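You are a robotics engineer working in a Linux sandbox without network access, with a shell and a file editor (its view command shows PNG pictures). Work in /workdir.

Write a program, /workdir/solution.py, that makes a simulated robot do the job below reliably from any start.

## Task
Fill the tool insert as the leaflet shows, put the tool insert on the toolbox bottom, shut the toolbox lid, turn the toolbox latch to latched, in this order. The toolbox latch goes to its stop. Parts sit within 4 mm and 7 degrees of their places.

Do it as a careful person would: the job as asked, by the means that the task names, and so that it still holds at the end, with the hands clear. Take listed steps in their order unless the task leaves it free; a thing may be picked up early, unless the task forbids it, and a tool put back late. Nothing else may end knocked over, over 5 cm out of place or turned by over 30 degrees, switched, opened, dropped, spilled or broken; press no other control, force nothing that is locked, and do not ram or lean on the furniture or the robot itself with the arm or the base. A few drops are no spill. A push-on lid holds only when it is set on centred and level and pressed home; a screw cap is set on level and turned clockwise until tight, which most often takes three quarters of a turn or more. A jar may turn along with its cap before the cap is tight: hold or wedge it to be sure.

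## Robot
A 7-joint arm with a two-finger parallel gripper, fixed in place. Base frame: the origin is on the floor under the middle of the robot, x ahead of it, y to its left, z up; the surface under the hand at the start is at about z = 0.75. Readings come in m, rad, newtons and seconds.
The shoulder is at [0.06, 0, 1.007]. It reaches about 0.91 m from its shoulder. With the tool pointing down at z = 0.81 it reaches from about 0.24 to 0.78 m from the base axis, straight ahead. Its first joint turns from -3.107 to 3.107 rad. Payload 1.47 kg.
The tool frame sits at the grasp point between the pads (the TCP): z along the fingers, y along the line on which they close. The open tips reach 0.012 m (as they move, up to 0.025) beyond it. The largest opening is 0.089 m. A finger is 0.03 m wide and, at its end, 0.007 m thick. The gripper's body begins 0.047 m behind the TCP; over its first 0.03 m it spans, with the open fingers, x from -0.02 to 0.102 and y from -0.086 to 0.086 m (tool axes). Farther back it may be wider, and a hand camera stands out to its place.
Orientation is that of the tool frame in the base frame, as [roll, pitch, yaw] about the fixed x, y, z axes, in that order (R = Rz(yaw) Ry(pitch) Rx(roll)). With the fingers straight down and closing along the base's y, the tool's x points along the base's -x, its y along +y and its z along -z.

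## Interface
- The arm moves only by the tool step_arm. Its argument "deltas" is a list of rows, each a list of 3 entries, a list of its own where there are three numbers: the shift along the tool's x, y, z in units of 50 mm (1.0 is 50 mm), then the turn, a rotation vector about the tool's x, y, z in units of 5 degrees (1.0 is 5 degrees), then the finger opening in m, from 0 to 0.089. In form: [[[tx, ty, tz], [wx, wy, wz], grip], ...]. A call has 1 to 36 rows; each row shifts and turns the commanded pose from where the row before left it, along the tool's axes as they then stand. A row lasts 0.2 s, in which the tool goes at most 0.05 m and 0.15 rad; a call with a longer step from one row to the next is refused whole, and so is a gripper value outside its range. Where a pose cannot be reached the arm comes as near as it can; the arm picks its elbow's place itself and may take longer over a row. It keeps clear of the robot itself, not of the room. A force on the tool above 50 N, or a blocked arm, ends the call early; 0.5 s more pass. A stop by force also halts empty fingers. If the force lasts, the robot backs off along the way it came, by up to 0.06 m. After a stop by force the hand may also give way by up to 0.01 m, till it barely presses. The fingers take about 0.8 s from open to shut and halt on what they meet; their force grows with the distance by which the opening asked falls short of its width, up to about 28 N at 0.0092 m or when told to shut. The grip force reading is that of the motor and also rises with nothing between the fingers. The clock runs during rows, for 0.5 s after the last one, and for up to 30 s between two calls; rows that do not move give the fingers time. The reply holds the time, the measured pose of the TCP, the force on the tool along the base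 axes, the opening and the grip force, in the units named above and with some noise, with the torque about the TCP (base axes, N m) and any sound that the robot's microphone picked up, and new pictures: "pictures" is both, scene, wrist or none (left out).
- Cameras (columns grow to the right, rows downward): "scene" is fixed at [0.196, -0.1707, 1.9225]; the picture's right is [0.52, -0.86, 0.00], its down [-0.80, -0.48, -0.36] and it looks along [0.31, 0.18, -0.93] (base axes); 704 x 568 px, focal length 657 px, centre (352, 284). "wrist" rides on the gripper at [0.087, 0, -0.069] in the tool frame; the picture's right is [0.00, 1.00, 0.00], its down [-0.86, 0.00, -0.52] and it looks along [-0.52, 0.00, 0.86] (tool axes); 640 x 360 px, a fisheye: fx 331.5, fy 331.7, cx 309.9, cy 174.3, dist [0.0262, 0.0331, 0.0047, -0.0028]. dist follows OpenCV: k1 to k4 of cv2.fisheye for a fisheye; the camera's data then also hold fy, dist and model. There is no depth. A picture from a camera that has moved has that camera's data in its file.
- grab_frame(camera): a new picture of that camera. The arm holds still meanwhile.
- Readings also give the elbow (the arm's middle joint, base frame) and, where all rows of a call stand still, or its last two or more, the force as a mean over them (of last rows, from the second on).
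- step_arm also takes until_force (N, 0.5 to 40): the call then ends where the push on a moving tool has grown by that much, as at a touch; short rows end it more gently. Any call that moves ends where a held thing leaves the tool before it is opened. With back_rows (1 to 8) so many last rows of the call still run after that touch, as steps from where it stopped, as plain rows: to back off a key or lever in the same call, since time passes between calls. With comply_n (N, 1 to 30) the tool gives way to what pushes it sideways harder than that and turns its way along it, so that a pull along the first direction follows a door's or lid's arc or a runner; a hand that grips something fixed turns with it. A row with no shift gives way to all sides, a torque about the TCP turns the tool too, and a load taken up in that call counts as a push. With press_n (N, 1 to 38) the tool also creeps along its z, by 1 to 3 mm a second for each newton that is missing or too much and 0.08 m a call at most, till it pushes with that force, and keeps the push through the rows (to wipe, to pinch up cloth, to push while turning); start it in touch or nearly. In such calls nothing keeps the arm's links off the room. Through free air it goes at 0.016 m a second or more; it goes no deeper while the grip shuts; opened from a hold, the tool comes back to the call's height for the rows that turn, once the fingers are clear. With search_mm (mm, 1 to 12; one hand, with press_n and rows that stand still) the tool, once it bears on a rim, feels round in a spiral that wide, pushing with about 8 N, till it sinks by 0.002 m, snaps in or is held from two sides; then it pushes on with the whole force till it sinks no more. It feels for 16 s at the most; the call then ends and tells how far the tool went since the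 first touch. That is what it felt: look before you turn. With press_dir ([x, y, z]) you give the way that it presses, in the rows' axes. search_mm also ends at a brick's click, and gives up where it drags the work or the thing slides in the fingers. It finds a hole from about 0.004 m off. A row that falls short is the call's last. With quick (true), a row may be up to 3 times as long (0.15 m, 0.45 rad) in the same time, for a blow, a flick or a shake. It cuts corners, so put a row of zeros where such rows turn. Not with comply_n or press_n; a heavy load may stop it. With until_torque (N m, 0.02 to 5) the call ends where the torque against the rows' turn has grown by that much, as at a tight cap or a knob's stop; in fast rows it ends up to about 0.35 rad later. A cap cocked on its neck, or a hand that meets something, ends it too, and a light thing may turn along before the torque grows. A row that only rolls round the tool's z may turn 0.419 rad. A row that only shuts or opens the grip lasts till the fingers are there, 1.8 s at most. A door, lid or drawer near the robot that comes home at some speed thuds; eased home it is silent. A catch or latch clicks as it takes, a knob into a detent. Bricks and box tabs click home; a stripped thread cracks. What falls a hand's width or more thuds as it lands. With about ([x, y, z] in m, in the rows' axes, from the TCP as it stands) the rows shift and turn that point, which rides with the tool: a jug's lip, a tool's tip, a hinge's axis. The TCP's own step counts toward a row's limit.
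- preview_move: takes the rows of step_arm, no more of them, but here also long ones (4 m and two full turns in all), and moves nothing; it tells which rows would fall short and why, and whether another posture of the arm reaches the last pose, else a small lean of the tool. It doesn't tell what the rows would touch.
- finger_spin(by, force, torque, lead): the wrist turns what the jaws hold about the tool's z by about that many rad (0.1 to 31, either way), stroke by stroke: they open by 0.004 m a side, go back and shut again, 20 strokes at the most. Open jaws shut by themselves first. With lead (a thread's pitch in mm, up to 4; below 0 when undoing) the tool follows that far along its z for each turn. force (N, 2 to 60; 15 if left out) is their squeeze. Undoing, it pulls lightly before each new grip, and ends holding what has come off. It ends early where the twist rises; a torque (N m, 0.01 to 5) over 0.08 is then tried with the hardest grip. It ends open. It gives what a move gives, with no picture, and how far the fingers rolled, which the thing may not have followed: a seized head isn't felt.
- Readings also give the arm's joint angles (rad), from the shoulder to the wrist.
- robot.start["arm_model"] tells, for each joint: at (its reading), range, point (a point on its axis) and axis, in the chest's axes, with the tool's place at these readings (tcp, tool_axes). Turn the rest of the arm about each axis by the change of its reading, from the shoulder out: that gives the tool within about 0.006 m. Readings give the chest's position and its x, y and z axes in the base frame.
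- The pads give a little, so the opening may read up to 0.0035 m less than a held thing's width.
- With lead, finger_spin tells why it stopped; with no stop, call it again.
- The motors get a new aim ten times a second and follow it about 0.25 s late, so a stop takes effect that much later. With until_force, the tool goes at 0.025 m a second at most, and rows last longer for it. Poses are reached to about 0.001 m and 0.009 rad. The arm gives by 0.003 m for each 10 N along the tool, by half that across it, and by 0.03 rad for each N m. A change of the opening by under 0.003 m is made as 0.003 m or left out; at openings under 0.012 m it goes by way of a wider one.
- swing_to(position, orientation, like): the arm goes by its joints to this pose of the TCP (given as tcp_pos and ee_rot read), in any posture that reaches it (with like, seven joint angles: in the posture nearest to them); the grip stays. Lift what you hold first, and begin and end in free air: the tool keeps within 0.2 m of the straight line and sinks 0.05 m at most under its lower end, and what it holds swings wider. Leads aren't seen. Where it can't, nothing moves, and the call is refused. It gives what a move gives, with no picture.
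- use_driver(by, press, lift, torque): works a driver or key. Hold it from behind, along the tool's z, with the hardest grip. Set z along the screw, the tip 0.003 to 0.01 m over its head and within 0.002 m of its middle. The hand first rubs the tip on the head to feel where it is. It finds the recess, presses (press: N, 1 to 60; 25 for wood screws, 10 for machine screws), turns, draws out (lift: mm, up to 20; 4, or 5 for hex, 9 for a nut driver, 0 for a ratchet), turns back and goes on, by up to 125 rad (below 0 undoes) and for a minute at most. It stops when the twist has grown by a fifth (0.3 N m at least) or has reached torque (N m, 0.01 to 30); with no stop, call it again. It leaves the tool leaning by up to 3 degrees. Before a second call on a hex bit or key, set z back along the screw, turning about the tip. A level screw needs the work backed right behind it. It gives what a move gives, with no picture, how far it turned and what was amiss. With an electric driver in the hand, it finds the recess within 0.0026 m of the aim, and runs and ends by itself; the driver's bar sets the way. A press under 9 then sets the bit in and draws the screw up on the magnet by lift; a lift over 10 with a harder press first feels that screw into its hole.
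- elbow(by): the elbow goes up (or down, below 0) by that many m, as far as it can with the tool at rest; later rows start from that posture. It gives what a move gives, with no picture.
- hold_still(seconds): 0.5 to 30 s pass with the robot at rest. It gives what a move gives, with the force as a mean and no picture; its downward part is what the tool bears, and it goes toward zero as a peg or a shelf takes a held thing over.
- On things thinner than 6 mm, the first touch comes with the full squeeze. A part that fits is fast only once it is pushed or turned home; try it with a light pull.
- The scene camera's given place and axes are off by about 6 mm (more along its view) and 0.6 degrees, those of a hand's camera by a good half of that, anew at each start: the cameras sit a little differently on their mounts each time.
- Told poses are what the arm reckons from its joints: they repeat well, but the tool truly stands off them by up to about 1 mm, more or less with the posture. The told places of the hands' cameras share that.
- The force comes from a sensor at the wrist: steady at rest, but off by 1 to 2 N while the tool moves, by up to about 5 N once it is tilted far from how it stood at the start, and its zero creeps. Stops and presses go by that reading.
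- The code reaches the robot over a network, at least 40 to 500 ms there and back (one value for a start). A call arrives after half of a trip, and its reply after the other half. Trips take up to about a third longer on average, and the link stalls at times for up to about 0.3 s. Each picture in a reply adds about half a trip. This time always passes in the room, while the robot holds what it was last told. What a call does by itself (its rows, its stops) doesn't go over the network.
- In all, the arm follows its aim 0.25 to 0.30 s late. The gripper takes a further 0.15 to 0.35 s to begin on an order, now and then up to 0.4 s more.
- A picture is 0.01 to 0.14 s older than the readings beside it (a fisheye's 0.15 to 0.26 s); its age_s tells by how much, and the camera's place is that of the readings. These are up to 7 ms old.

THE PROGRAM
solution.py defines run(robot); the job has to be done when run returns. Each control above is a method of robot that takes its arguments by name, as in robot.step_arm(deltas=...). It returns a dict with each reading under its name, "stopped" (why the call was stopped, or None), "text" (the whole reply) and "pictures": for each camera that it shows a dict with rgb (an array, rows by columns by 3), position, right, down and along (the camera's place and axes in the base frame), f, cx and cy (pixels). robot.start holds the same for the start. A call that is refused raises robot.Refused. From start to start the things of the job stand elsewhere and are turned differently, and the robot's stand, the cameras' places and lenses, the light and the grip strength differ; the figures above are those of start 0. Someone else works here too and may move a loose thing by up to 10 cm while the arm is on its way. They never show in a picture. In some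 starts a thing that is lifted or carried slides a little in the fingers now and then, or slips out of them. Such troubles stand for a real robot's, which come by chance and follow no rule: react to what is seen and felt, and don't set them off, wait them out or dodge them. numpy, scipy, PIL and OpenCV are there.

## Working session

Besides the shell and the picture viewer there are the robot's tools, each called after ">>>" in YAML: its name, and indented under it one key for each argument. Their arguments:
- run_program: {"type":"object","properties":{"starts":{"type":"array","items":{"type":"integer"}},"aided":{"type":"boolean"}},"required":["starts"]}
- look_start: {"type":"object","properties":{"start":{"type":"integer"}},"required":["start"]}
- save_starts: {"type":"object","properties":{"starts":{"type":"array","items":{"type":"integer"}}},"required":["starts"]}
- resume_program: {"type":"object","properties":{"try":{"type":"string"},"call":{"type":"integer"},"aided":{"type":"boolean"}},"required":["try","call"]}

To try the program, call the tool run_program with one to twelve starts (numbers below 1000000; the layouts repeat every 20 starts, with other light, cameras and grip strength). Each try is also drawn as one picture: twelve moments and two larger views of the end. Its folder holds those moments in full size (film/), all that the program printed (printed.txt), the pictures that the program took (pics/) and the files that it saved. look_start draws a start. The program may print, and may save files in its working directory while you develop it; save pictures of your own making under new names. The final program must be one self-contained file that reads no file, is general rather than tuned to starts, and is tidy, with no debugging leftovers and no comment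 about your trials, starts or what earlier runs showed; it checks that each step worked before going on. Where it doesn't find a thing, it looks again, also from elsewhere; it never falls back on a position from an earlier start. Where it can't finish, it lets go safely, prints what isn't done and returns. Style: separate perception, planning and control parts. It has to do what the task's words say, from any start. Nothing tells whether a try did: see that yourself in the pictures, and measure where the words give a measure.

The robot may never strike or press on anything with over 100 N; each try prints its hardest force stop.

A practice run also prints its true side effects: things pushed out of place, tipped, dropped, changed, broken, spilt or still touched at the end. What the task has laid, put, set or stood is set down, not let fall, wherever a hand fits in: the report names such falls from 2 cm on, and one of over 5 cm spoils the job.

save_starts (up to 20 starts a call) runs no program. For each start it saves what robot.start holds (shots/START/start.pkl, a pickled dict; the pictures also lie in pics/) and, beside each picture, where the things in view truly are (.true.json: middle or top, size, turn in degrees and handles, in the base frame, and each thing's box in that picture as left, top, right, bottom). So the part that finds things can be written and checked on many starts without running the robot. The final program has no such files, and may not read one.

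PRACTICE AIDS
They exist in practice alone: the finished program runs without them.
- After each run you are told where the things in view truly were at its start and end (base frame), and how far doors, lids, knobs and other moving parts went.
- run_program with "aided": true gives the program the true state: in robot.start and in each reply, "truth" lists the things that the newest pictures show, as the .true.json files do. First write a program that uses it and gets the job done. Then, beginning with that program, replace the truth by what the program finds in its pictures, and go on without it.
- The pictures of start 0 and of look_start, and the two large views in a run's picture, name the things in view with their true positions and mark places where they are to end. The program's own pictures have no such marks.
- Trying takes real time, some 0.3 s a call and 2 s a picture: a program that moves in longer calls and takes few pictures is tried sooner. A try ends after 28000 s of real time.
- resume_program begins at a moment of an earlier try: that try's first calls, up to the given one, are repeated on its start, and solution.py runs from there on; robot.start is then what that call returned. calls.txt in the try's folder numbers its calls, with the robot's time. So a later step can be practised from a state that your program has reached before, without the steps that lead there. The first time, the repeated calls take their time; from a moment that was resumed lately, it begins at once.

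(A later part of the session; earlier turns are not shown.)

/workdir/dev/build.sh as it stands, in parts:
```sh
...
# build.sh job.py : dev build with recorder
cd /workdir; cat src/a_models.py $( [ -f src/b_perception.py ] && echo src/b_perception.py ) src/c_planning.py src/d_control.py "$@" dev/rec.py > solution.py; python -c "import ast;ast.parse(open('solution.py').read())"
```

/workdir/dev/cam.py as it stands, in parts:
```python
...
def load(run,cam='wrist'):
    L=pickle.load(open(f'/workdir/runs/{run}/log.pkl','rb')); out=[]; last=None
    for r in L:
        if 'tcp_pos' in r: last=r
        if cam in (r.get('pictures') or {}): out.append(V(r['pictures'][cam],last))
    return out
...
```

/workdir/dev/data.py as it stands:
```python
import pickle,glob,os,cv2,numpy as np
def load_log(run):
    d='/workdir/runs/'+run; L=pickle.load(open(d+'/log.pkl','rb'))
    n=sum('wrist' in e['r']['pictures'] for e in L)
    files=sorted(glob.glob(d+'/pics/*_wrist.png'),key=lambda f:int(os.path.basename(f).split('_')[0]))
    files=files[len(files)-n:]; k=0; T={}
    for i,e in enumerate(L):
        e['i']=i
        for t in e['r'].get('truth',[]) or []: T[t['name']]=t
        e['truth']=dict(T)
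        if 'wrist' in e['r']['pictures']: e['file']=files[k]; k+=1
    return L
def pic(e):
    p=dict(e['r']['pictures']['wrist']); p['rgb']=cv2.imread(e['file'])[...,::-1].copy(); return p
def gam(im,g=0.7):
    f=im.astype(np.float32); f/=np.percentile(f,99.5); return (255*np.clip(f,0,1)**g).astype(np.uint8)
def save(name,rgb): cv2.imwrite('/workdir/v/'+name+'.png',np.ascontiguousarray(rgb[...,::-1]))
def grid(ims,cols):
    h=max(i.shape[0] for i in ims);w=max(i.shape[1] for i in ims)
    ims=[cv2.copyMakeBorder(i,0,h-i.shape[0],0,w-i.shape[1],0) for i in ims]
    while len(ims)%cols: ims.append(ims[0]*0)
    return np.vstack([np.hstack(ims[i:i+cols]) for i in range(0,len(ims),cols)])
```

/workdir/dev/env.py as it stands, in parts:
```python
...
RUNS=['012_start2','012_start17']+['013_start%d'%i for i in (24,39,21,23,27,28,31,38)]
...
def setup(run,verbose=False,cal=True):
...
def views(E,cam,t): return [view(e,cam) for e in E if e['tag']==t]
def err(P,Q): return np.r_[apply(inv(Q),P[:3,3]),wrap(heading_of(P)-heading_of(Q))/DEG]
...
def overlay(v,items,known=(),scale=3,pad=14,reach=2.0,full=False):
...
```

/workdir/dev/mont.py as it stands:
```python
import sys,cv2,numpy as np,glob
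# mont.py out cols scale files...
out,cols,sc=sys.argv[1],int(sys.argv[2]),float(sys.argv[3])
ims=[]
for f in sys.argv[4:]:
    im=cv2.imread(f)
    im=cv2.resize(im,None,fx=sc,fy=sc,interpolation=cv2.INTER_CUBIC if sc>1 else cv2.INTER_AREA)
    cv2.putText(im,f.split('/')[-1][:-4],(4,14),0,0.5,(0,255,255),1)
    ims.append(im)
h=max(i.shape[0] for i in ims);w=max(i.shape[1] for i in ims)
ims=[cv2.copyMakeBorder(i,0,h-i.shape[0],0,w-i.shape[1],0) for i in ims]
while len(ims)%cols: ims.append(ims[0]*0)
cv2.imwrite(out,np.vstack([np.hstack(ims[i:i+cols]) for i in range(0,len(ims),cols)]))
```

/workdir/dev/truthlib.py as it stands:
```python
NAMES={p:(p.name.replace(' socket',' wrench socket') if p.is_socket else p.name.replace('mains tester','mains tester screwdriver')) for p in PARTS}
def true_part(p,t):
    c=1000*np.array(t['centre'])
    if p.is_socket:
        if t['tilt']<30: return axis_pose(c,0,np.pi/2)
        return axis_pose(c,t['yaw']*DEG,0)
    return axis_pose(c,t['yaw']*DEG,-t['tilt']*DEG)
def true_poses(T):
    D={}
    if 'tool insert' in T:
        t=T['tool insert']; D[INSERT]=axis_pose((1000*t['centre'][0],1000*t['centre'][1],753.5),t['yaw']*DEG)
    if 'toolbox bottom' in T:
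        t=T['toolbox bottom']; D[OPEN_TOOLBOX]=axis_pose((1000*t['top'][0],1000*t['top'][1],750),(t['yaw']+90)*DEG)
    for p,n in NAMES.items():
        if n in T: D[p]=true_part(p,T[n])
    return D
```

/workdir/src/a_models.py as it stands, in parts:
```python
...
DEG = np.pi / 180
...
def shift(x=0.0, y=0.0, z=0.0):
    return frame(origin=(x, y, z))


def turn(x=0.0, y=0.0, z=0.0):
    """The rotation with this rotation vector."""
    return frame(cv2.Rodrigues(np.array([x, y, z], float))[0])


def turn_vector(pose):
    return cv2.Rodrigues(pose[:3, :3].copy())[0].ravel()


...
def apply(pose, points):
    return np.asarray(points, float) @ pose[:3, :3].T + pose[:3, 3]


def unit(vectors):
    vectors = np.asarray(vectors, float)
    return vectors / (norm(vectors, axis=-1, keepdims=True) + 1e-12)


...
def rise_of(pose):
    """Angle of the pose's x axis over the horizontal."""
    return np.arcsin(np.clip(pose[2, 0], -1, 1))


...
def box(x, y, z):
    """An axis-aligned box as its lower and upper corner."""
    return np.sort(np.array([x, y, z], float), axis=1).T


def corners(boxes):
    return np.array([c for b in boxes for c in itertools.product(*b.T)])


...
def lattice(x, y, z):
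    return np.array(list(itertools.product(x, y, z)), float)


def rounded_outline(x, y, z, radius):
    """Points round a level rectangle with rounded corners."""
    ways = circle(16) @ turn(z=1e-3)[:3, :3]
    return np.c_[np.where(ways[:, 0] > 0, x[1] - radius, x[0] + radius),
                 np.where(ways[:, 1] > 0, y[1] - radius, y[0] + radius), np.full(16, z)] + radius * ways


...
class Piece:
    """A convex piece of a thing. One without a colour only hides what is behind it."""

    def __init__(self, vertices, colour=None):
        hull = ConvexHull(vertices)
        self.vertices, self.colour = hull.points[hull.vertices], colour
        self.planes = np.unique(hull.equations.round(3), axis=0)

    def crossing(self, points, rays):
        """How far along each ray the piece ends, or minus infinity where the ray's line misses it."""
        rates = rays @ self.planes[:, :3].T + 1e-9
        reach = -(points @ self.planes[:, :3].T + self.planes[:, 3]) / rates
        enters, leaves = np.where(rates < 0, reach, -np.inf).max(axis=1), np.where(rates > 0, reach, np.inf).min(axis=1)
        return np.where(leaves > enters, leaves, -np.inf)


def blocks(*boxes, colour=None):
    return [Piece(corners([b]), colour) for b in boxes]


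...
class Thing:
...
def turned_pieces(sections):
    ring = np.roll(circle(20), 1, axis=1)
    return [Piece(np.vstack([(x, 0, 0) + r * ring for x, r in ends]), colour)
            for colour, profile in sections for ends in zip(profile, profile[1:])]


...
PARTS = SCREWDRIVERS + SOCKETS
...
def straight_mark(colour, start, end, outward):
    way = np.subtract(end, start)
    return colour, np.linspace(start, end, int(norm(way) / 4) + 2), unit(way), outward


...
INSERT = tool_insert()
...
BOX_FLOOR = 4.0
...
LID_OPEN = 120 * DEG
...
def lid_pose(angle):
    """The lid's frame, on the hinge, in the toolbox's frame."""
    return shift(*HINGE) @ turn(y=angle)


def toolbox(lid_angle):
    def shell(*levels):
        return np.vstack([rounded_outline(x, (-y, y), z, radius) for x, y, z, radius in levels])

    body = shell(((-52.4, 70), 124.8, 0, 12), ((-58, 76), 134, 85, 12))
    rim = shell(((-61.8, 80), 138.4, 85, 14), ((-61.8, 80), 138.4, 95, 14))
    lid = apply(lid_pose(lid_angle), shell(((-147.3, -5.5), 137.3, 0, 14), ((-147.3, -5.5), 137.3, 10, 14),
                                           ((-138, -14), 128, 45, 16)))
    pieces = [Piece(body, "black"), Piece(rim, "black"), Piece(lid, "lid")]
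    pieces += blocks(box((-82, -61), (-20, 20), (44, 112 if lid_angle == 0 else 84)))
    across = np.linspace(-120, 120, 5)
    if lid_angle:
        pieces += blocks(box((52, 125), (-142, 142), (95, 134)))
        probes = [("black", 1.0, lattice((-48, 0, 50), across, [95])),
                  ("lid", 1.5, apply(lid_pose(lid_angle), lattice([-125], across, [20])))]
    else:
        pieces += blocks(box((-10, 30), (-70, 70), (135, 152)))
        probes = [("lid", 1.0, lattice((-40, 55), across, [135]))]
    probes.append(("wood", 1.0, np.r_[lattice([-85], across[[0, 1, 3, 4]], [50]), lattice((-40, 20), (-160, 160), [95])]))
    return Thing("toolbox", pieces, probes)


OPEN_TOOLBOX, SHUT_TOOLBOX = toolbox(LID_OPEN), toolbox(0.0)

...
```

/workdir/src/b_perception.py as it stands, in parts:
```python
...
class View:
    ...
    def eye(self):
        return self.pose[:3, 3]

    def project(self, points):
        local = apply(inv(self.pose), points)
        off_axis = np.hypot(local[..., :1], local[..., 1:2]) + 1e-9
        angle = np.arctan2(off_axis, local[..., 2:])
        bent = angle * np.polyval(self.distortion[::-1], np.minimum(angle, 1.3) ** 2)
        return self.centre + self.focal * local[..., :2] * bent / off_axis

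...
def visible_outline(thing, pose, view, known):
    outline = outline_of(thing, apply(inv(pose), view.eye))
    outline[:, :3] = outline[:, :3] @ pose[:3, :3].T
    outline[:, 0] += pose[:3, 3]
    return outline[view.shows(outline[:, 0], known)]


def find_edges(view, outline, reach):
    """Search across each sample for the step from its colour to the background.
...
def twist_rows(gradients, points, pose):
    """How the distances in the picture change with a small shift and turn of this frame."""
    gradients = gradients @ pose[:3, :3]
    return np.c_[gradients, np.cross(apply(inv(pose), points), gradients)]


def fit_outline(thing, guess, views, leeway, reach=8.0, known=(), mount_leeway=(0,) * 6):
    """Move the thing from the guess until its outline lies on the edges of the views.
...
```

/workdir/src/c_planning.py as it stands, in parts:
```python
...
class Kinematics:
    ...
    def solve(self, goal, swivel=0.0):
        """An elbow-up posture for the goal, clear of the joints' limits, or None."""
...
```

View /workdir/v/a.png

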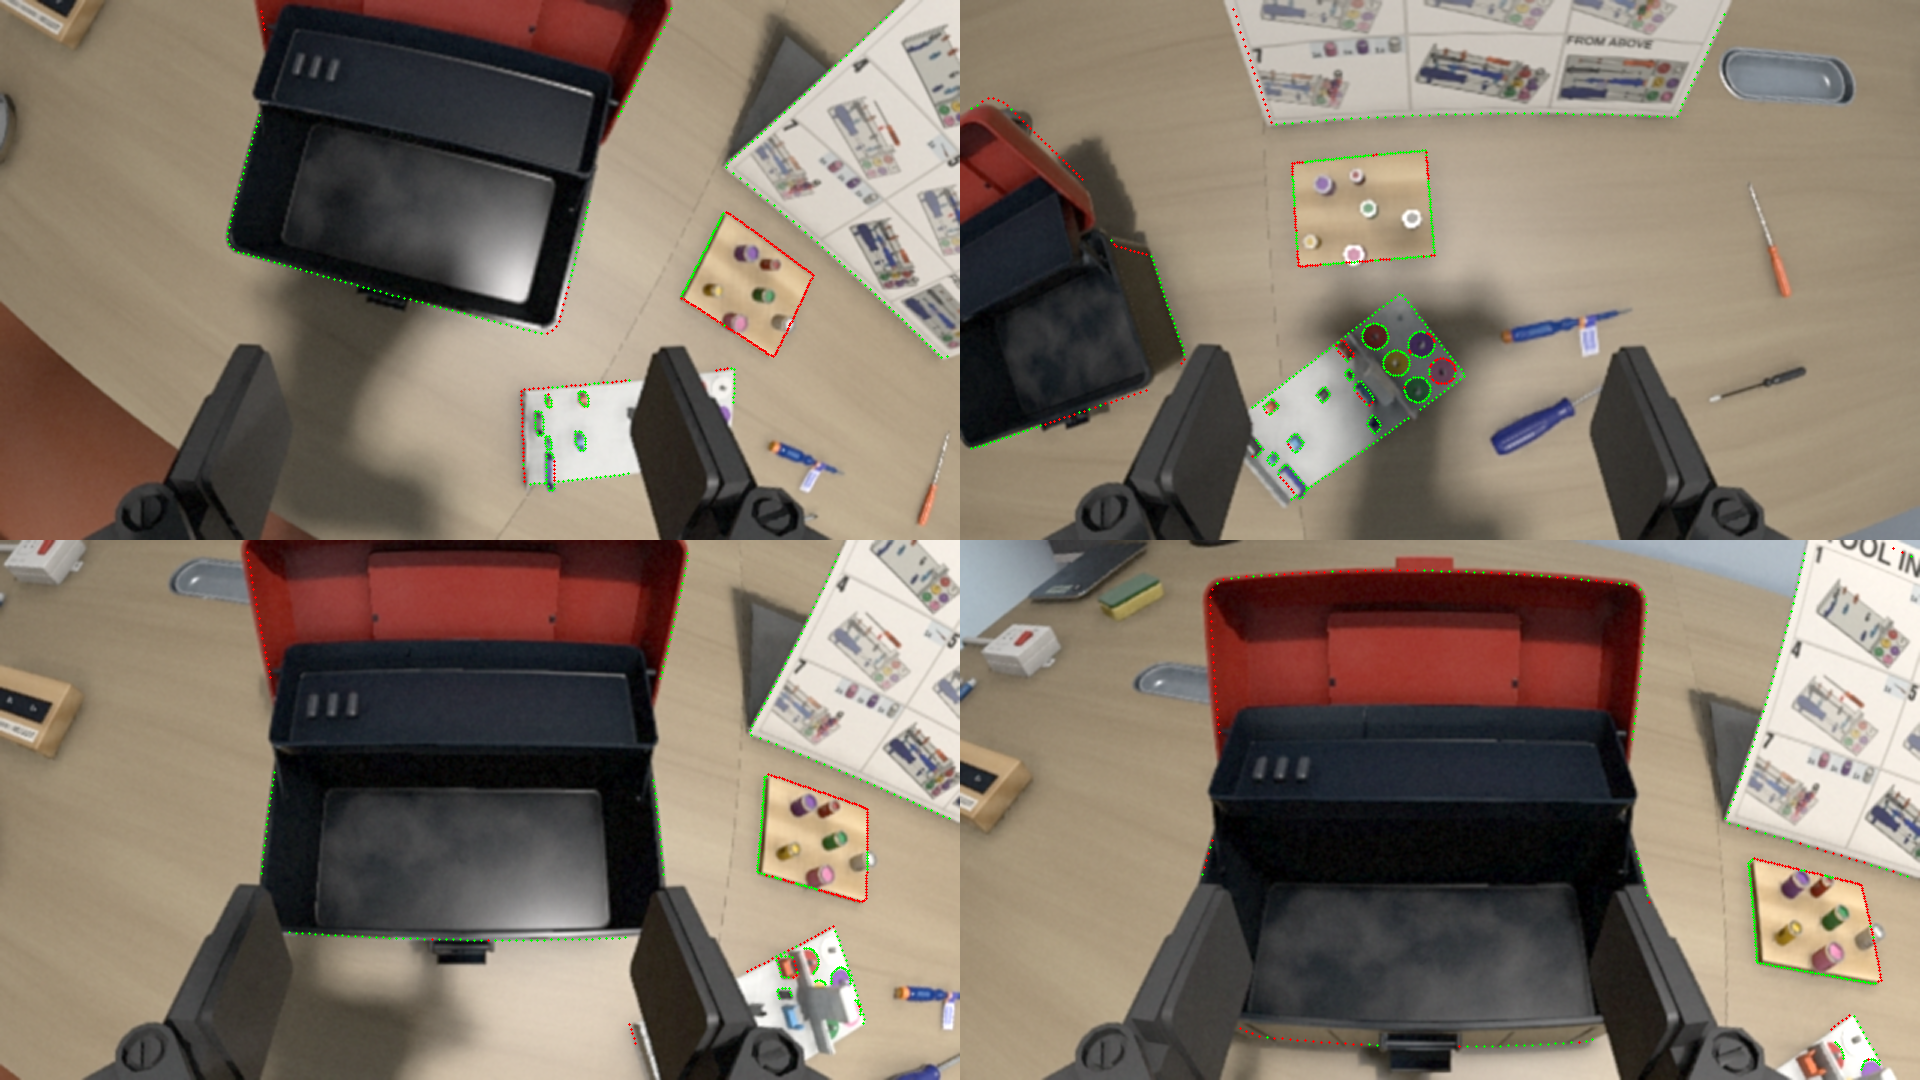

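```bash
cd /workdir && python - <<'E'
import json
for t in json.load(open('shots/0/pics/000_wrist.true.json'))['things']:
    if 'toolbox' in t['name'] or 'insert' in t['name']: print({k:v for k,v in t.items() if k not in('box',)})
E
ls runs/00[5-9]_start9/pics runs/01[01]_start9/pics | grep -v json | tr '\n' ' '; cat dev/e5.py | head -40; python dev/mont.py v/a.png 4 0.75 $(ls runs/008_start9/pics/*wrist.png | head -8) $(ls runs/011_start9/pics/*wrist.png | tail -4)
```

```text
{'name': 'tool insert', 'centre': [0.482, 0.04, 0.782], 'size': [0.228, 0.101, 0.064], 'yaw': -17.0, 'tilt': 0, 'foot_top_z': [0.75, 0.814], 'handles': [[0.533, 0.025, 0.805]]}
{'name': 'toolbox bottom', 'top': [0.545, 0.333, 0.754], 'size': [0.232, 0.092], 'yaw': -106.0}
{'name': 'toolbox lid', 'centre': [0.685, 0.293, 0.897], 'handles': [[0.704, 0.288, 0.974]], 'moves': 'turns', 'axis': [0.27, 0.96, 0.0], 'pivot': [0.627, 0.309, 0.845], 'now': 120.0, 'shut_open': [0.0, 120.0]}
{'name': 'toolbox latch', 'centre': [0.481, 0.351, 0.81], 'handles': [[0.481, 0.351, 0.801]], 'moves': 'turns', 'axis': [-0.27, -0.96, 0.0], 'pivot': [0.482, 0.35, 0.828], 'now': 160.0, 'shut_open': [0.0, 160.0]}
{'name': 'toolbox tray', 'centre': [0.636, 0.311, 0.866], 'moves': 'turns', 'axis': [-0.27, -0.96, 0.0], 'pivot': [0.656, 0.301, 0.881], 'now': 120.0, 'shut_open': [0.0, 120.0]}
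runs/005_start9/pics: 000_scene.png 000_wrist.png 007_scene.png 009_scene.png  runs/006_start9/pics: 000_scene.png 000_wrist.png 004_scene.png 004_wrist.png 005_wrist.png 008_scene.png 009_wrist.png 010_scene.png 011_scene.png 011_wrist.png  runs/007_start9/pics: 000_scene.png 000_wrist.png 004_scene.png 004_wrist.png 005_wrist.png 006_scene.png 006_wrist.png 007_scene.png 007_wrist.png 008_scene.png 008_wrist.png 009_scene.png 009_wrist.png 010_scene.png 010_wrist.png 011_scene.png 011_wrist.png 012_scene.png 012_wrist.png 013_scene.png 013_wrist.png 014_scene.png 014_wrist.png 015_scene.png 015_wrist.png 016_scene.png 016_wrist.png 017_scene.png 017_wrist.png 018_scene.png 018_wrist.png 020_scene.png 020_wrist.png 025_wrist.png 030_wrist.png  runs/008_start9/pics: 000_scene.png 000_wrist.png 007_scene.png 008_scene.png 009_scene.png 010_scene.png 011_scene.png 012_scene.png 013_scene.png 014_scene.png 018_wrist.png 020_wrist.png 021_scene.png 022_scene.png 023_scene.png 023_wrist.png 024_scene.png 024_wrist.png  runs/009_start9/pics: 022_scene.png 025_scene.png 025_wrist.png 026_scene.png 027_scene.png 028_scene.png 028_wrist.png 029_scene.png 030_scene.png 031_scene.png 031_wrist.png 032_scene.png 033_scene.png 034_scene.png 035_scene.png 036_scene.png 037_scene.png 037_wrist.png 038_scene.png 038_wrist.png 039_scene.png 039_wrist.png 040_scene.png 040_wrist.png  runs/010_start9/pics: 032_scene.png 032_wrist.png 033_scene.png 038_scene.png 038_wrist.png 039_scene.png 040_scene.png 040_wrist.png 041_scene.png 042_scene.png 042_wrist.png 043_scene.png 044_scene.png 044_wrist.png 045_scene.png 046_scene.png 047_scene.png 048_scene.png 048_wrist.png 049_scene.png 049_wrist.png 050_scene.png 050_wrist.png 051_scene.png 051_wrist.png 052_scene.png 052_wrist.png  runs/011_start9/pics: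 045_scene.png 045_wrist.png 046_scene.png 049_scene.png 049_wrist.png 050_scene.png 050_wrist.png 051_scene.png 051_wrist.png 052_scene.png 052_wrist.png 053_scene.png 053_wrist.png 054_scene.png 054_wrist.png 055_scene.png 055_wrist.png 056_scene.png 056_wrist.png 057_scene.png 057_wrist.png 058_scene.png 058_wrist.png 059_scene.png 059_wrist.png 060_scene.png 060_wrist.png 061_scene.png 061_wrist.png 062_scene.png 062_wrist.png 063_scene.png 063_wrist.png 064_scene.png 064_wrist.png def run(robot):
    a = Arm(robot)
    yaw = D(-28.16); B = rotvec([0,0,yaw])
    r = a.take(robot.step_arm(deltas=[[[0,0,0],[0,0,0],0.0]], pictures='scene')); T = truth(r)
    piv = np.array([0.577,0.258,0.828]); print(T['toolbox latch'])
    def at(t):
        R = down_R(yaw+np.pi, -D(t+4)); u=D(t)
        return piv + B @ rotvec([0,-u,0]) @ [0.0,0,0.012] - R @ [0.0155,0,0.0245], R
    def rep(tag):
        r=a.r; T=truth(r)
        print(tag, r['finger_gap'], (B.T@a.r['wrist_force']).round(1), (B.T@a.r['moment']).round(2), T['toolbox lid']['now'], T['toolbox lid']['pivot'], T.get('toolbox latch',{}).get('now'), [l for l in a.r['text'].split('\n') if 'heard' in l or 'reach' in l], r['stopped'] or '')
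    try:
        a.go(a.p + B@[-0.03,0,-0.01])
        p,R = at(47)
        a.go(p-0.03*R[:,2], R, grip=0.05, still=4); a.go(p,R,step=0.01,still=2,pictures='both'); rep('at')
        a.go(a.p, grip=0.03, still=5, pictures='both'); rep('grip')
        last=47
        for t in (35,25,18,14,11,8,5,2,-1,-4,-7):
            rows=[]; ts=np.linspace(last,t,int(np.ceil((last-t)/2))+1); last=t
            for t0,t1 in zip(ts,ts[1:]): rows+=a.rows(*at(t1),p0=at(t0)[0],R0=at(t0)[1])
            a.take(robot.step_arm(deltas=rows+[[[0,0,0],[0,0,0],0.03]]*2, pictures='both')); rep(t)
        a.go(a.p, grip=0.05, still=6, pictures='both'); rep('open')
        a.go(a.p+B@[-0.04,0,0.02], still=2, pictures='both'); rep('off')
        R=down_R(yaw+np.pi, -D(70))
        a.go(piv+B@[-0.08,0,0.02], R, still=2, pictures='both'); rep('off')
    finally:
        a.save()
```

View /workdir/v/a.png

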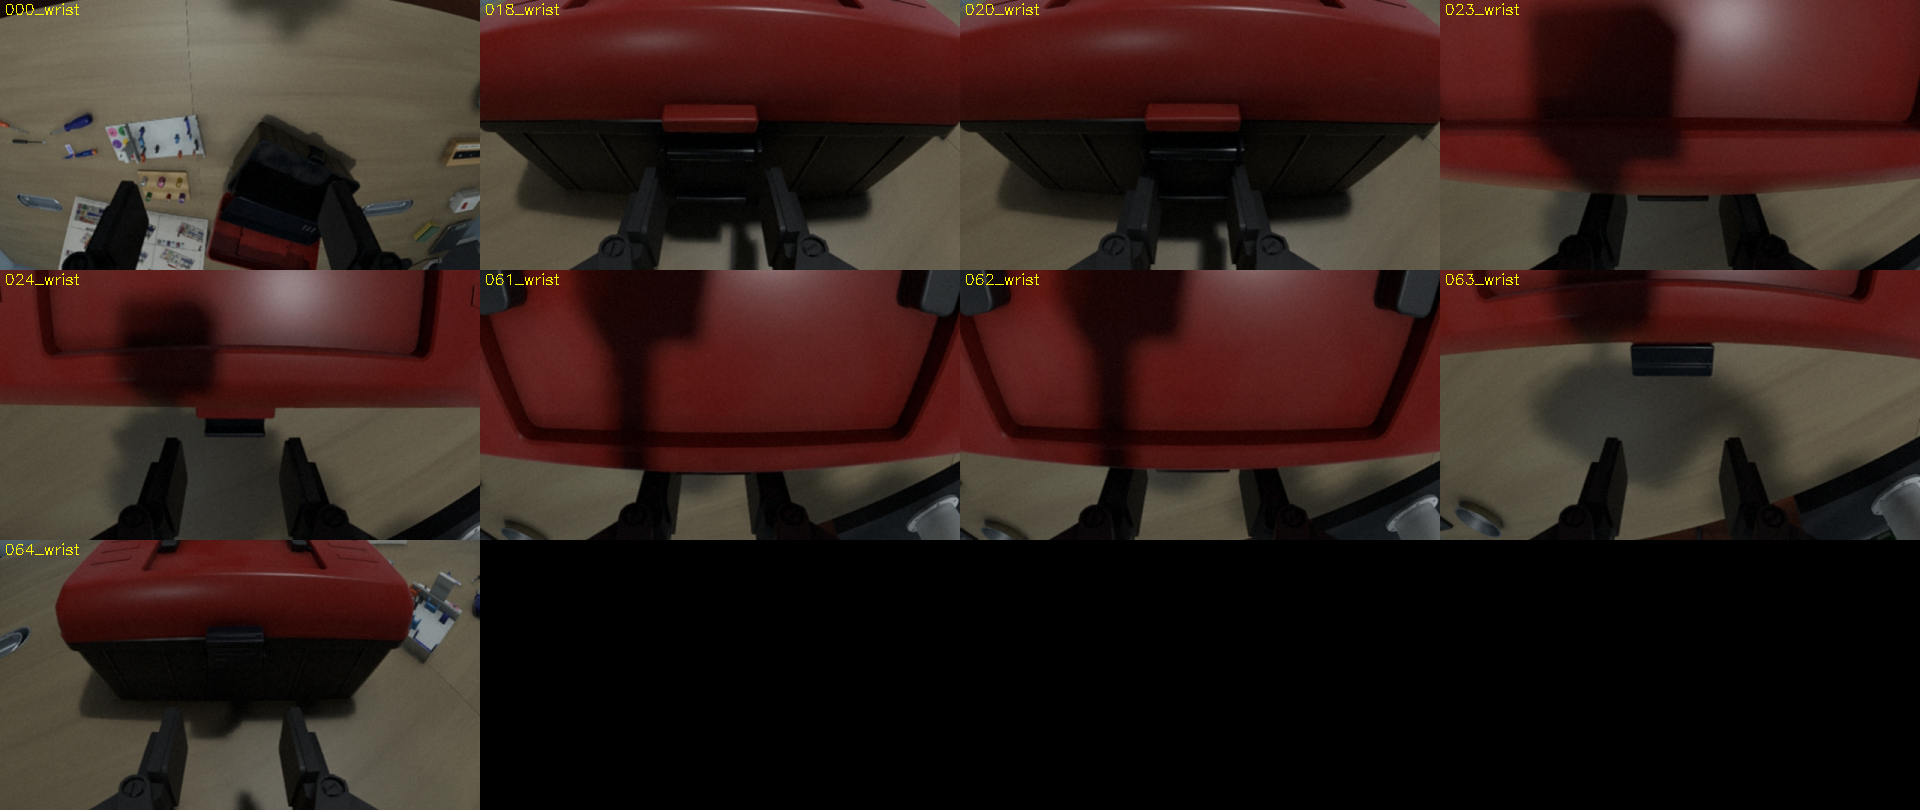

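```bash
cd /workdir && python - <<'E'
s=open('src/a_models.py').read()
s=s.replace('''    """A convex piece of a thing. One without a colour only hides what is behind it."""

    def __init__(self, vertices, colour=None):
        hull = ConvexHull(vertices)
        self.vertices, self.colour = hull.points[hull.vertices], colour
''','''    """A convex piece of a thing. One without a colour shows no edges; a hollow one hides nothing."""

    def __init__(self, vertices, colour=None, hollow=False):
        hull = ConvexHull(vertices)
        self.vertices, self.colour, self.hollow = hull.points[hull.vertices], colour, hollow
''')
s=s.replace("return np.where(leaves > enters, leaves, -np.inf)","return np.where((leaves > enters) & (not self.hollow), leaves, -np.inf)")
i=s.index('def toolbox(lid_angle)'); j=s.index('OPEN_TOOLBOX, SHUT')
s=s[:i]+'''def toolbox(lid_angle, P=dict(rx=-61.8, ry=138.4, rr=14, lx=-147.3, ly=137.3, lr=14, mx=-147.3, my=137.3, mz=15, tx=-138, ty=128, tz=45, fx0=-50, fx1=68, fy=122, tab=-151.5, tabw=17, tab0=-4, tab1=5)):
    def shell(*levels):
        return np.vstack([rounded_outline(x, (-y, y), z, radius) for x, y, z, radius in levels])

    rim = shell(((P['rx'], 80), P['ry'], 85, P['rr']), ((P['rx'], 80), P['ry'], 95, P['rr']))
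    lid = shell(((P['lx'], -5.5), P['ly'], 0, P['lr']), ((P['mx'], -5.5), P['my'], P['mz'], P['lr']), ((P['tx'], -14), P['ty'], P['tz'], 16))
    tab = corners([box((P['tab'], -146), (-P['tabw'], P['tabw']), (P['tab0'], P['tab1']))])
    pieces = [Piece(rim, "black", hollow=True)] + [Piece(apply(lid_pose(lid_angle), v), "lid") for v in (lid, tab)]
    pieces += blocks(box((-82, -61), (-20, 20), (44, 84)), box((-58, -53), (-130, 130), (0, 94)),
                     *(box((-55, 76), (side * 128, side * 134), (0, 94)) for side in (1, -1)))
    across = np.linspace(-120, 120, 5)
    marks = []
    if lid_angle:
        pieces += blocks(box((52, 125), (-142, 142), (95, 134)))
        marks = [straight_mark("white", (x, -110, BOX_FLOOR), (x, 110, BOX_FLOOR), (np.sign(x), 0, 0)) for x in (P['fx0'], P['fx1'])]
        marks += [straight_mark("white", (-40, y, BOX_FLOOR), (58, y, BOX_FLOOR), (0, np.sign(y), 0)) for y in (-P['fy'], P['fy'])]
        probes = [("black", 1.0, lattice((-48, 0, 50), across, [95])),
                  ("lid", 1.5, apply(lid_pose(lid_angle), lattice([-125], across, [20])))]
    else:
        pieces += blocks(box((-10, 30), (-70, 70), (135, 152)))
        probes = [("lid", 1.0, lattice((-40, 55), across, [135]))]
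    probes.append(("wood", 1.0, np.r_[lattice([-85], across[[0, 1, 3, 4]], [50]), lattice((-40, 20), (-160, 160), [95])]))
    return Thing("toolbox", pieces, probes, marks=marks)


'''+s[j:]
s=s.replace("np.linspace(start, end, int(norm(way) / 4) + 2)","np.linspace(start, end, int(norm(way) / 6) + 2)")
open('src/a_models.py','w').write(s)
E
cd dev && cat > bundle.py <<'E'
from env import *
from scipy.spatial import cKDTree
def bundle(make,P,free,data,leeway,iters=3,reach=(4,3,2.5),prior=1.5):
    """data: list of dict(pose, anchor, views, known)"""
    P=dict(P); P0=dict(P); n=len(free)
    for it in range(iters):
        th=make(P); pert=[make({**P,k:P[k]+0.3}) for k in free]; A=[];b=[]; sup=[]
        for di,d in enumerate(data):
            for v in d['views']:
                o=visible_outline(th,d['pose'],v,d.get('known',()))
                if len(o)<6: continue
                nm,off,ok=find_edges(v,o,reach[min(it,len(reach)-1)]); sup.append(np.mean(ok&(abs(off)<1.2))); o=o[ok]; nm=nm[ok]; pts=o[:,0]; u=v.project(pts)
                if len(o)<3: continue
                g=np.einsum('anp,np->na',v.project(pts+0.1*np.eye(3)[:,None])-u,nm)/0.1
                R=np.zeros((len(o),n+6*len(data))); R[:,n+6*di:n+6*di+6]=twist_rows(g,pts,d['pose'])
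                for k,t in enumerate(pert):
                    o2=visible_outline(t,d['pose'],v,d.get('known',())); u2=v.project(o2[:,0]); dist,ix=cKDTree(np.c_[u2,3*o2[:,2]@d['pose'][:3,:3]*2]).query(np.c_[u,3*o[:,2]@d['pose'][:3,:3]*2])
                    t2=unit(v.project(o2[ix,0]+.1*o2[ix,1])-u2[ix]); n2=unit(nm-t2*(t2*nm).sum(1)[:,None])
                    c=((u2[ix]-u)*n2).sum(1)/0.3; R[:,k]=np.where(abs(c)<1.3*norm(g,axis=1)+.1,c,0)
                A.append(R); b.append(off[ok])
        A=np.vstack(A); b=np.concatenate(b)
        W=np.r_[np.full(n,1/prior**2),np.tile(1/np.maximum(leeway,1e-6)**2,len(data))]*25
        cur=np.concatenate([[P[k]-P0[k] for k in free]]+[np.r_[(inv(d['anchor'])@d['pose'])[:3,3],turn_vector(inv(d['anchor'])@d['pose'])] for d in data])
        cur[:n]*=0.2
        x=np.zeros(A.shape[1])
        for s in (2,1.5,1,.7,.5,.5):
            w=1/(1+((b-A@x)/s)**2); x=np.linalg.solve(A.T*w@A+np.diag(W),A.T@(w*b)-W*cur)
        for k,dx in zip(free,x): P[k]=round(float(P[k]+dx),2)
        for di,d in enumerate(data): s=x[n+6*di:n+6*di+6]; d['pose']=d['pose']@shift(*s[:3])@turn(*s[3:])
        print(it,'support %.2f'%np.mean(sup),{k:P[k] for k in free},flush=True)
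    return P
if __name__=='__main__':
    data=[]
    for r in RUNS:
        E,cam,T=setup(r); V=views(E,cam,'box')+views(E,cam,'survey')[:1]
        data.append(dict(anchor=T[OPEN_TOOLBOX],pose=fit_outline(OPEN_TOOLBOX,T[OPEN_TOOLBOX],V,(3,3,.1,0,0,.02),6).pose,views=V))
    P=bundle(lambda P:toolbox(LID_OPEN,P),toolbox.__defaults__[0],'rx ry rr lx ly lr fx0 fx1 fy tab tabw'.split(),data,(1,1,.3,0,0,.008),4)
    th=toolbox(LID_OPEN,P)
    for d in data: print(err(d['pose'],d['anchor']).round(1),[ (err(f.pose,d['pose'])[[0,1,3]].round(1).tolist(),round(float(f.support[0]),2)) for f in (fit_outline(th,d['anchor']@shift(4,4),[v],(20,20,.1,0,0,.3),8) for v in d['views'])])
    save('a',grid([overlay(v,[(th,d['pose'])],scale=1.5,full=True) for d in (data[0],data[7]) for v in d['views'][0:3:2]],2))
E
python bundle.py
```

```text
0 support 0.54 {'rx': -60.55, 'ry': 139.01, 'rr': 13.86, 'lx': -149.18, 'ly': 138.51, 'lr': 13.99, 'fx0': -49.04, 'fx1': 68.06, 'fy': 124.3, 'tab': -153.54, 'tabw': 16.8}
1 support 0.78 {'rx': -60.38, 'ry': 139.07, 'rr': 13.71, 'lx': -149.39, 'ly': 138.62, 'lr': 13.99, 'fx0': -48.88, 'fx1': 67.76, 'fy': 124.44, 'tab': -154.48, 'tabw': 16.66}
2 support 0.79 {'rx': -60.36, 'ry': 139.08, 'rr': 13.59, 'lx': -149.42, 'ly': 138.62, 'lr': 13.97, 'fx0': -48.88, 'fx1': 67.65, 'fy': 124.44, 'tab': -154.72, 'tabw': 16.6}
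3 support 0.79 {'rx': -60.36, 'ry': 139.08, 'rr': 13.49, 'lx': -149.42, 'ly': 138.62, 'lr': 13.95, 'fx0': -48.88, 'fx1': 67.58, 'fy': 124.44, 'tab': -154.77, 'tabw': 16.57}
[-1.2 -0.1  0.1 -0.1] [([-0.5, -0.0, -0.1], 0.83), ([-0.7, 0.1, -0.1], 0.93), ([0.6, 0.1, -0.2], 0.86), ([-0.5, 0.6, -0.2], 0.79)]
[ 0.2  1.6 -0.   0.4] [([0.4, 0.3, 0.1], 0.7), ([-0.2, 0.2, 0.0], 0.92), ([-0.0, -0.4, 0.3], 0.84), ([0.4, 1.1, -0.1], 0.79)]
[ 1.  -0.  -0.   0.2] [([0.3, -0.1, 0.0], 0.84), ([0.4, -0.1, 0.1], 0.91), ([1.3, -0.4, 0.1], 0.81), ([10.3, 1.8, -0.4], 0.86)]
[-0.4  0.6  0.1 -0. ] [([0.2, 0.1, 0.0], 0.77), ([-0.6, -0.3, -0.0], 0.94), ([1.5, 0.2, 0.6], 0.76), ([-0.5, 0.5, -0.3], 0.76)]
[0.1 0.5 0.  0.1] [([-0.1, 0.8, 0.0], 0.81), ([-0.4, -0.5, 0.1], 0.91), ([0.9, -0.0, 0.1], 0.95), ([0.1, 0.8, -0.4], 0.91)]
[ 0.5  0.6  0.1 -0.1] [([0.0, 0.5, -0.2], 0.98), ([-0.4, 0.0, -0.1], 0.95), ([1.2, 0.7, -0.2], 0.9), ([0.1, 0.8, -0.2], 0.8)]
[ 0.3  0.9 -0.   0.1] [([4.6, 0.7, 0.3], 0.71), ([0.1, -0.2, -0.1], 0.92), ([0.3, 0.5, 0.0], 0.78), ([0.2, 0.6, -0.2], 0.76)]
[ 0.4 -0.3  0.   0.2] [([-0.7, 0.3, 0.3], 0.83), ([0.1, -0.8, 0.3], 0.93), ([1.1, -0.5, 0.1], 0.8), ([0.5, -1.0, 0.2], 0.82)]
[ 0.1 -0.3 -0.   0.2] [([4.6, -0.5, -0.1], 0.71), ([0.1, -0.7, 0.1], 0.96), ([0.7, -0.5, 0.2], 0.73), ([-0.5, 1.0, -0.1], 0.8)]
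[-1.2 -0.  -0.1  0. ] [([3.3, -0.2, -0.2], 0.68), ([-0.7, -0.2, -0.1], 0.89), ([-0.3, -0.5, 0.1], 0.73), ([-0.1, 0.7, 0.0], 0.82)]
```

View /workdir/v/a.png

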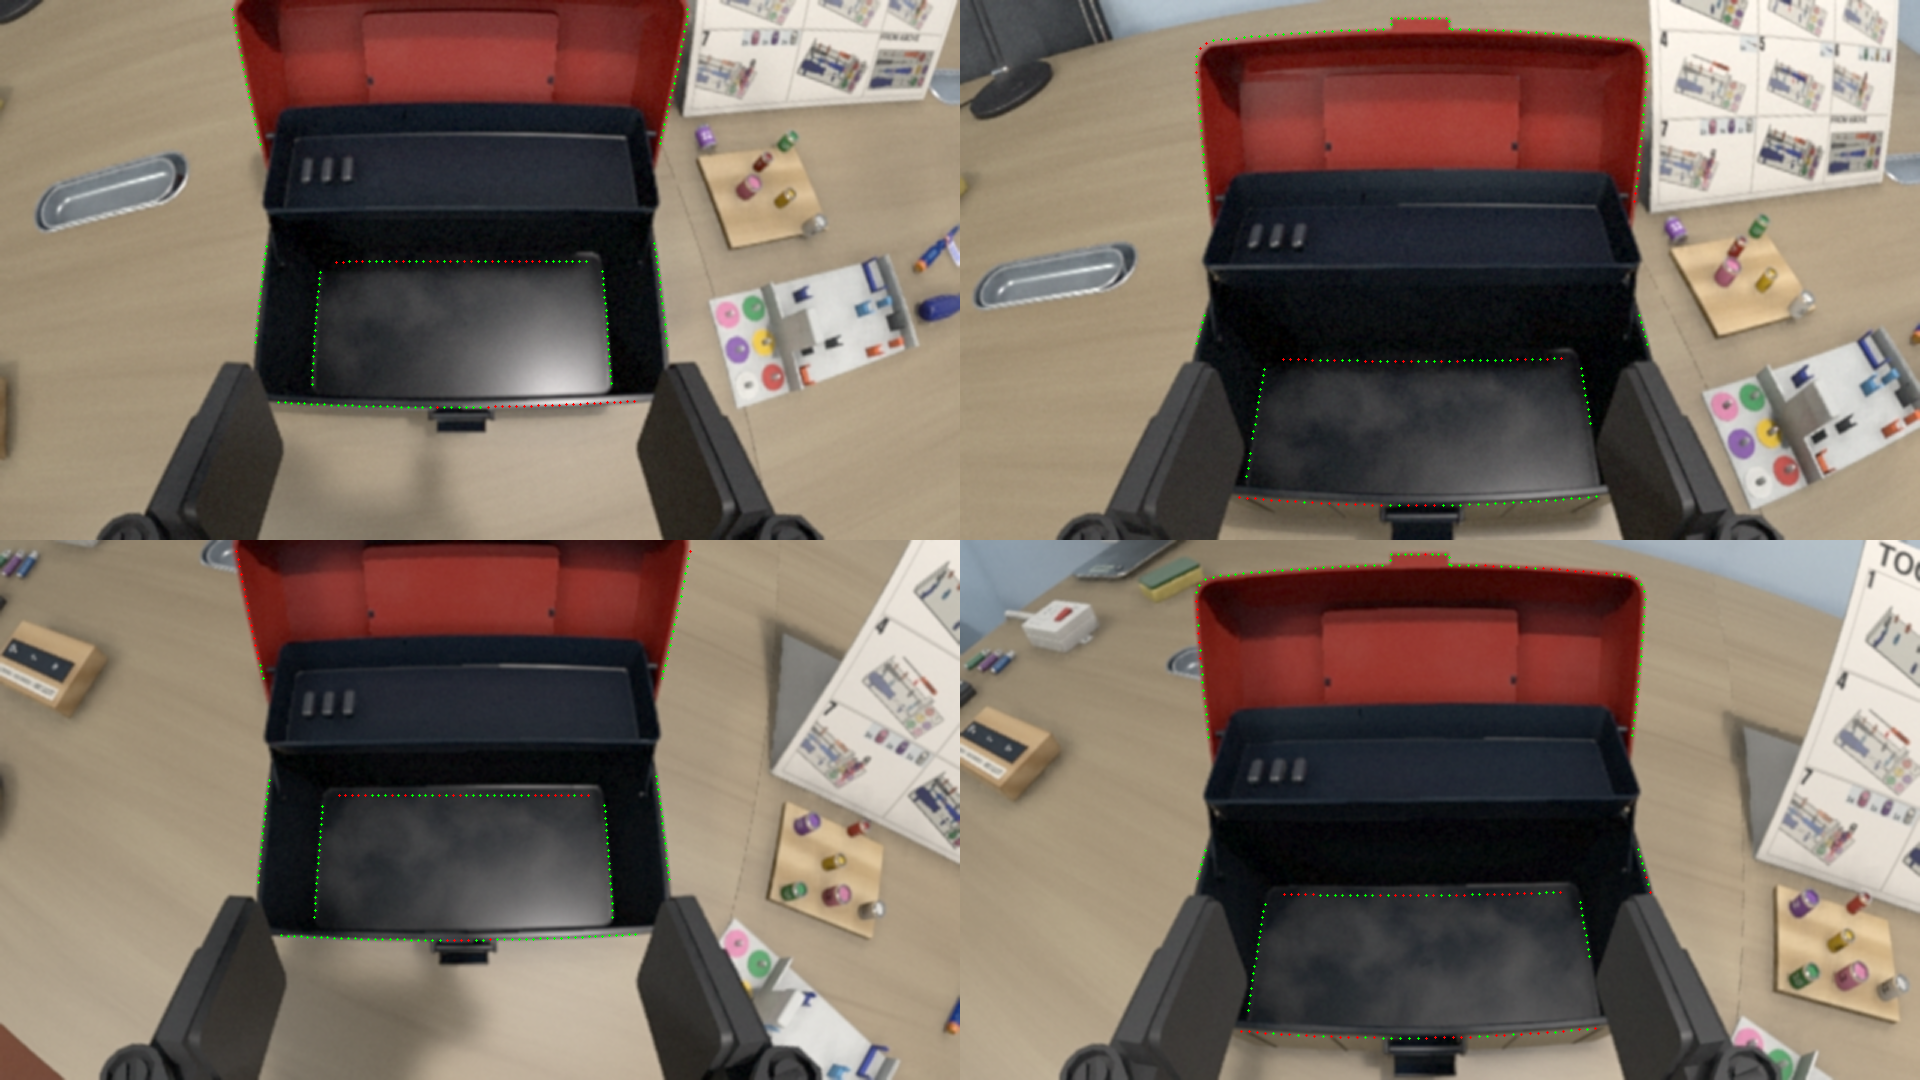

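```bash
cd /workdir && python - <<'E'
s=open('src/a_models.py').read()
s=s.replace("rx=-61.8, ry=138.4, rr=14, lx=-147.3, ly=137.3, lr=14, mx=-147.3, my=137.3, mz=15, tx=-138, ty=128, tz=45, fx0=-50, fx1=68, fy=122, tab=-151.5, tabw=17,","rx=-60.4, ry=139.1, rr=13.5, lx=-149.4, ly=138.6, lr=14, mx=-147.3, my=137.3, mz=15, tx=-138, ty=128, tz=45, fx0=-48.9, fy=124.4, tab=-154.8, tabw=16.6,")
s=s.replace("for x in (P['fx0'], P['fx1'])]","for x in (P['fx0'],)]")
open('src/a_models.py','w').write(s)
E
cd dev && cat > b2.py <<'E'
from bundle import *
import sys
SEC={0:[("navy", ((-82.5, 3), (-80.5, 7.5), (-78, 10), (-72, 12.5), (-40, 12.8), (-20, 9.6), (-10, 8.4),(-3, 8.8), (2, 10), (6.3, 9))), ("metal", ((6.3, 2.5), (79.5, 2.5)))],
1:[("black", ((-68, 2), (-66, 4.5), (-63, 5.3), (-24, 5.3), (-17.5, 3.5), (-12, 5.2), (-7.5, 4.5))),("black", ((-7.5, 1.5), (55, 1.5))), ("metal", ((55, 1.5), (68, 1.5)))],
2:[("orange", ((-68.3, 2.5), (-66, 5.5), (-63, 6.3), (-24, 6.3), (-17.5, 4.4), (-12, 6.2), (-7.5, 5.3))),("metal", ((-7.5, 1.7), (68, 1.7)))],
3:[("amber", ((-69.6, 3), (-67, 5.6), (-61, 5.8))),("blue", ((-61, 5.8), (-55, 7), (-20, 7), (-11, 4.7), (-3, 5.8), (4, 3.1))),("blue", ((4, 3.1), (49, 3), (52.5, 1.5))), ("metal", ((52.5, 1.5), (68.5, 1.5)))]}
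S=[setup(r) for r in RUNS]; ims=[]
for k in map(int,sys.argv[1:]):
    part=PARTS[k]; sec=SEC[k]; P={}
    for i,(c,pr) in enumerate(sec):
        for j,(x,r) in enumerate(pr): P['x%g'%x]=x; P['r%d_%d'%(i,j)]=r
    def secs(P): return [(c,tuple((P['x%g'%x],P['r%d_%d'%(i,j)]) for j,(x,r) in enumerate(pr))) for i,(c,pr) in enumerate(sec)]
    make=lambda P:Thing('t',turned_pieces(secs(P)))
    data=[]
    for E,cam,T in S:
        V=views(E,cam,part.name); A=true_poses([e for e in E if e['tag']==part.name][0]['truth'])[part]
        data.append(dict(anchor=A,pose=fit_outline(part,A,V,(2,2,1,0,.02,.03),6).pose,views=V,known=[(INSERT,T[INSERT])]))
    import io,contextlib
    with contextlib.redirect_stdout(io.StringIO()) as o: P=bundle(make,P,list(P),data,(1,1,1,0,.02,.01),2,(2.5,2),1.0)
    print(part.name,[l[:14] for l in o.getvalue().split('\n')],[(c,[(round(x,1),round(r,1)) for x,r in pr]) for c,pr in secs(P)])
    D=np.array([np.r_[err(d['pose'],d['anchor']),d['pose'][2,3]-750,rise_of(d['pose'])/DEG] for d in data]); print(D.mean(0),D.std(0))
    th=make(P); d=data[k+2]; ims+=[overlay(v,[(th,d['pose'])],scale=2) for v in d['views'][:3:2]]
save('a',grid(ims,3))
E
(python b2.py 0 1 > o1.txt; mv ../v/a.png ../v/b.png) ; python b2.py 2 3; cat o1.txt
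```

```text
slim cross-head screwdriver ['0 support 0.59', '1 support 0.79', ''] [('orange', [(-67.8, 2.8), (-65.8, 4.9), (-62.9, 5.7), (-24.1, 5.6), (-17.5, 3.4), (-11.9, 5.6), (-8.1, 4.6)]), ('metal', [(-8.1, 1.3), (68.0, 1.3)])]
[-0.03 -0.35  0.33 -0.08  5.33 -2.9 ] [0.47 0.76 0.26 0.2  0.25 0.11]
mains tester ['0 support 0.81', '1 support 0.88', ''] [('amber', [(-68.9, 2.8), (-66.8, 5.8), (-59.7, 6.2)]), ('blue', [(-59.7, 5.2), (-54.8, 7.1), (-20.1, 7.1), (-10.9, 4.5), (-2.4, 6.1), (4.3, 3.7)]), ('blue', [(4.3, 3.6), (49.3, 3.0), (52.4, 1.5)]), ('metal', [(52.4, 1.5), (68.4, 1.3)])]
[ 0.16  0.13  0.49 -0.02  6.48 -2.11] [0.57 0.75 0.2  0.31 0.19 0.11]
big cross-head screwdriver ['0 support 0.73', '1 support 0.86', ''] [('navy', [(-82.0, 2.5), (-79.9, 7.4), (-78.0, 10.0), (-71.3, 12.7), (-39.7, 13.2), (-19.7, 10.6), (-10.0, 8.7), (-3.0, 9.1), (2.5, 10.7), (6.5, 9.8)]), ('metal', [(6.5, 2.5), (79.2, 2.1)])]
[ 0.18  0.02  0.34 -0.04 10.33 -2.99] [0.65 0.68 0.12 0.23 0.12 0.09]
slim flat screwdriver ['0 support 0.83', '1 support 0.83', ''] [('black', [(-68.1, 2.4), (-66.2, 4.7), (-63.2, 5.6), (-24.1, 5.5), (-17.7, 3.3), (-11.9, 5.3), (-8.3, 4.5)]), ('black', [(-8.3, 1.4), (54.7, 1.4)]), ('metal', [(54.7, 1.7), (67.4, 2.1)])]
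[-0.16 -0.11  0.36  0.    5.36 -0.09] [0.39 0.91 0.19 0.2  0.19 0.17]
```

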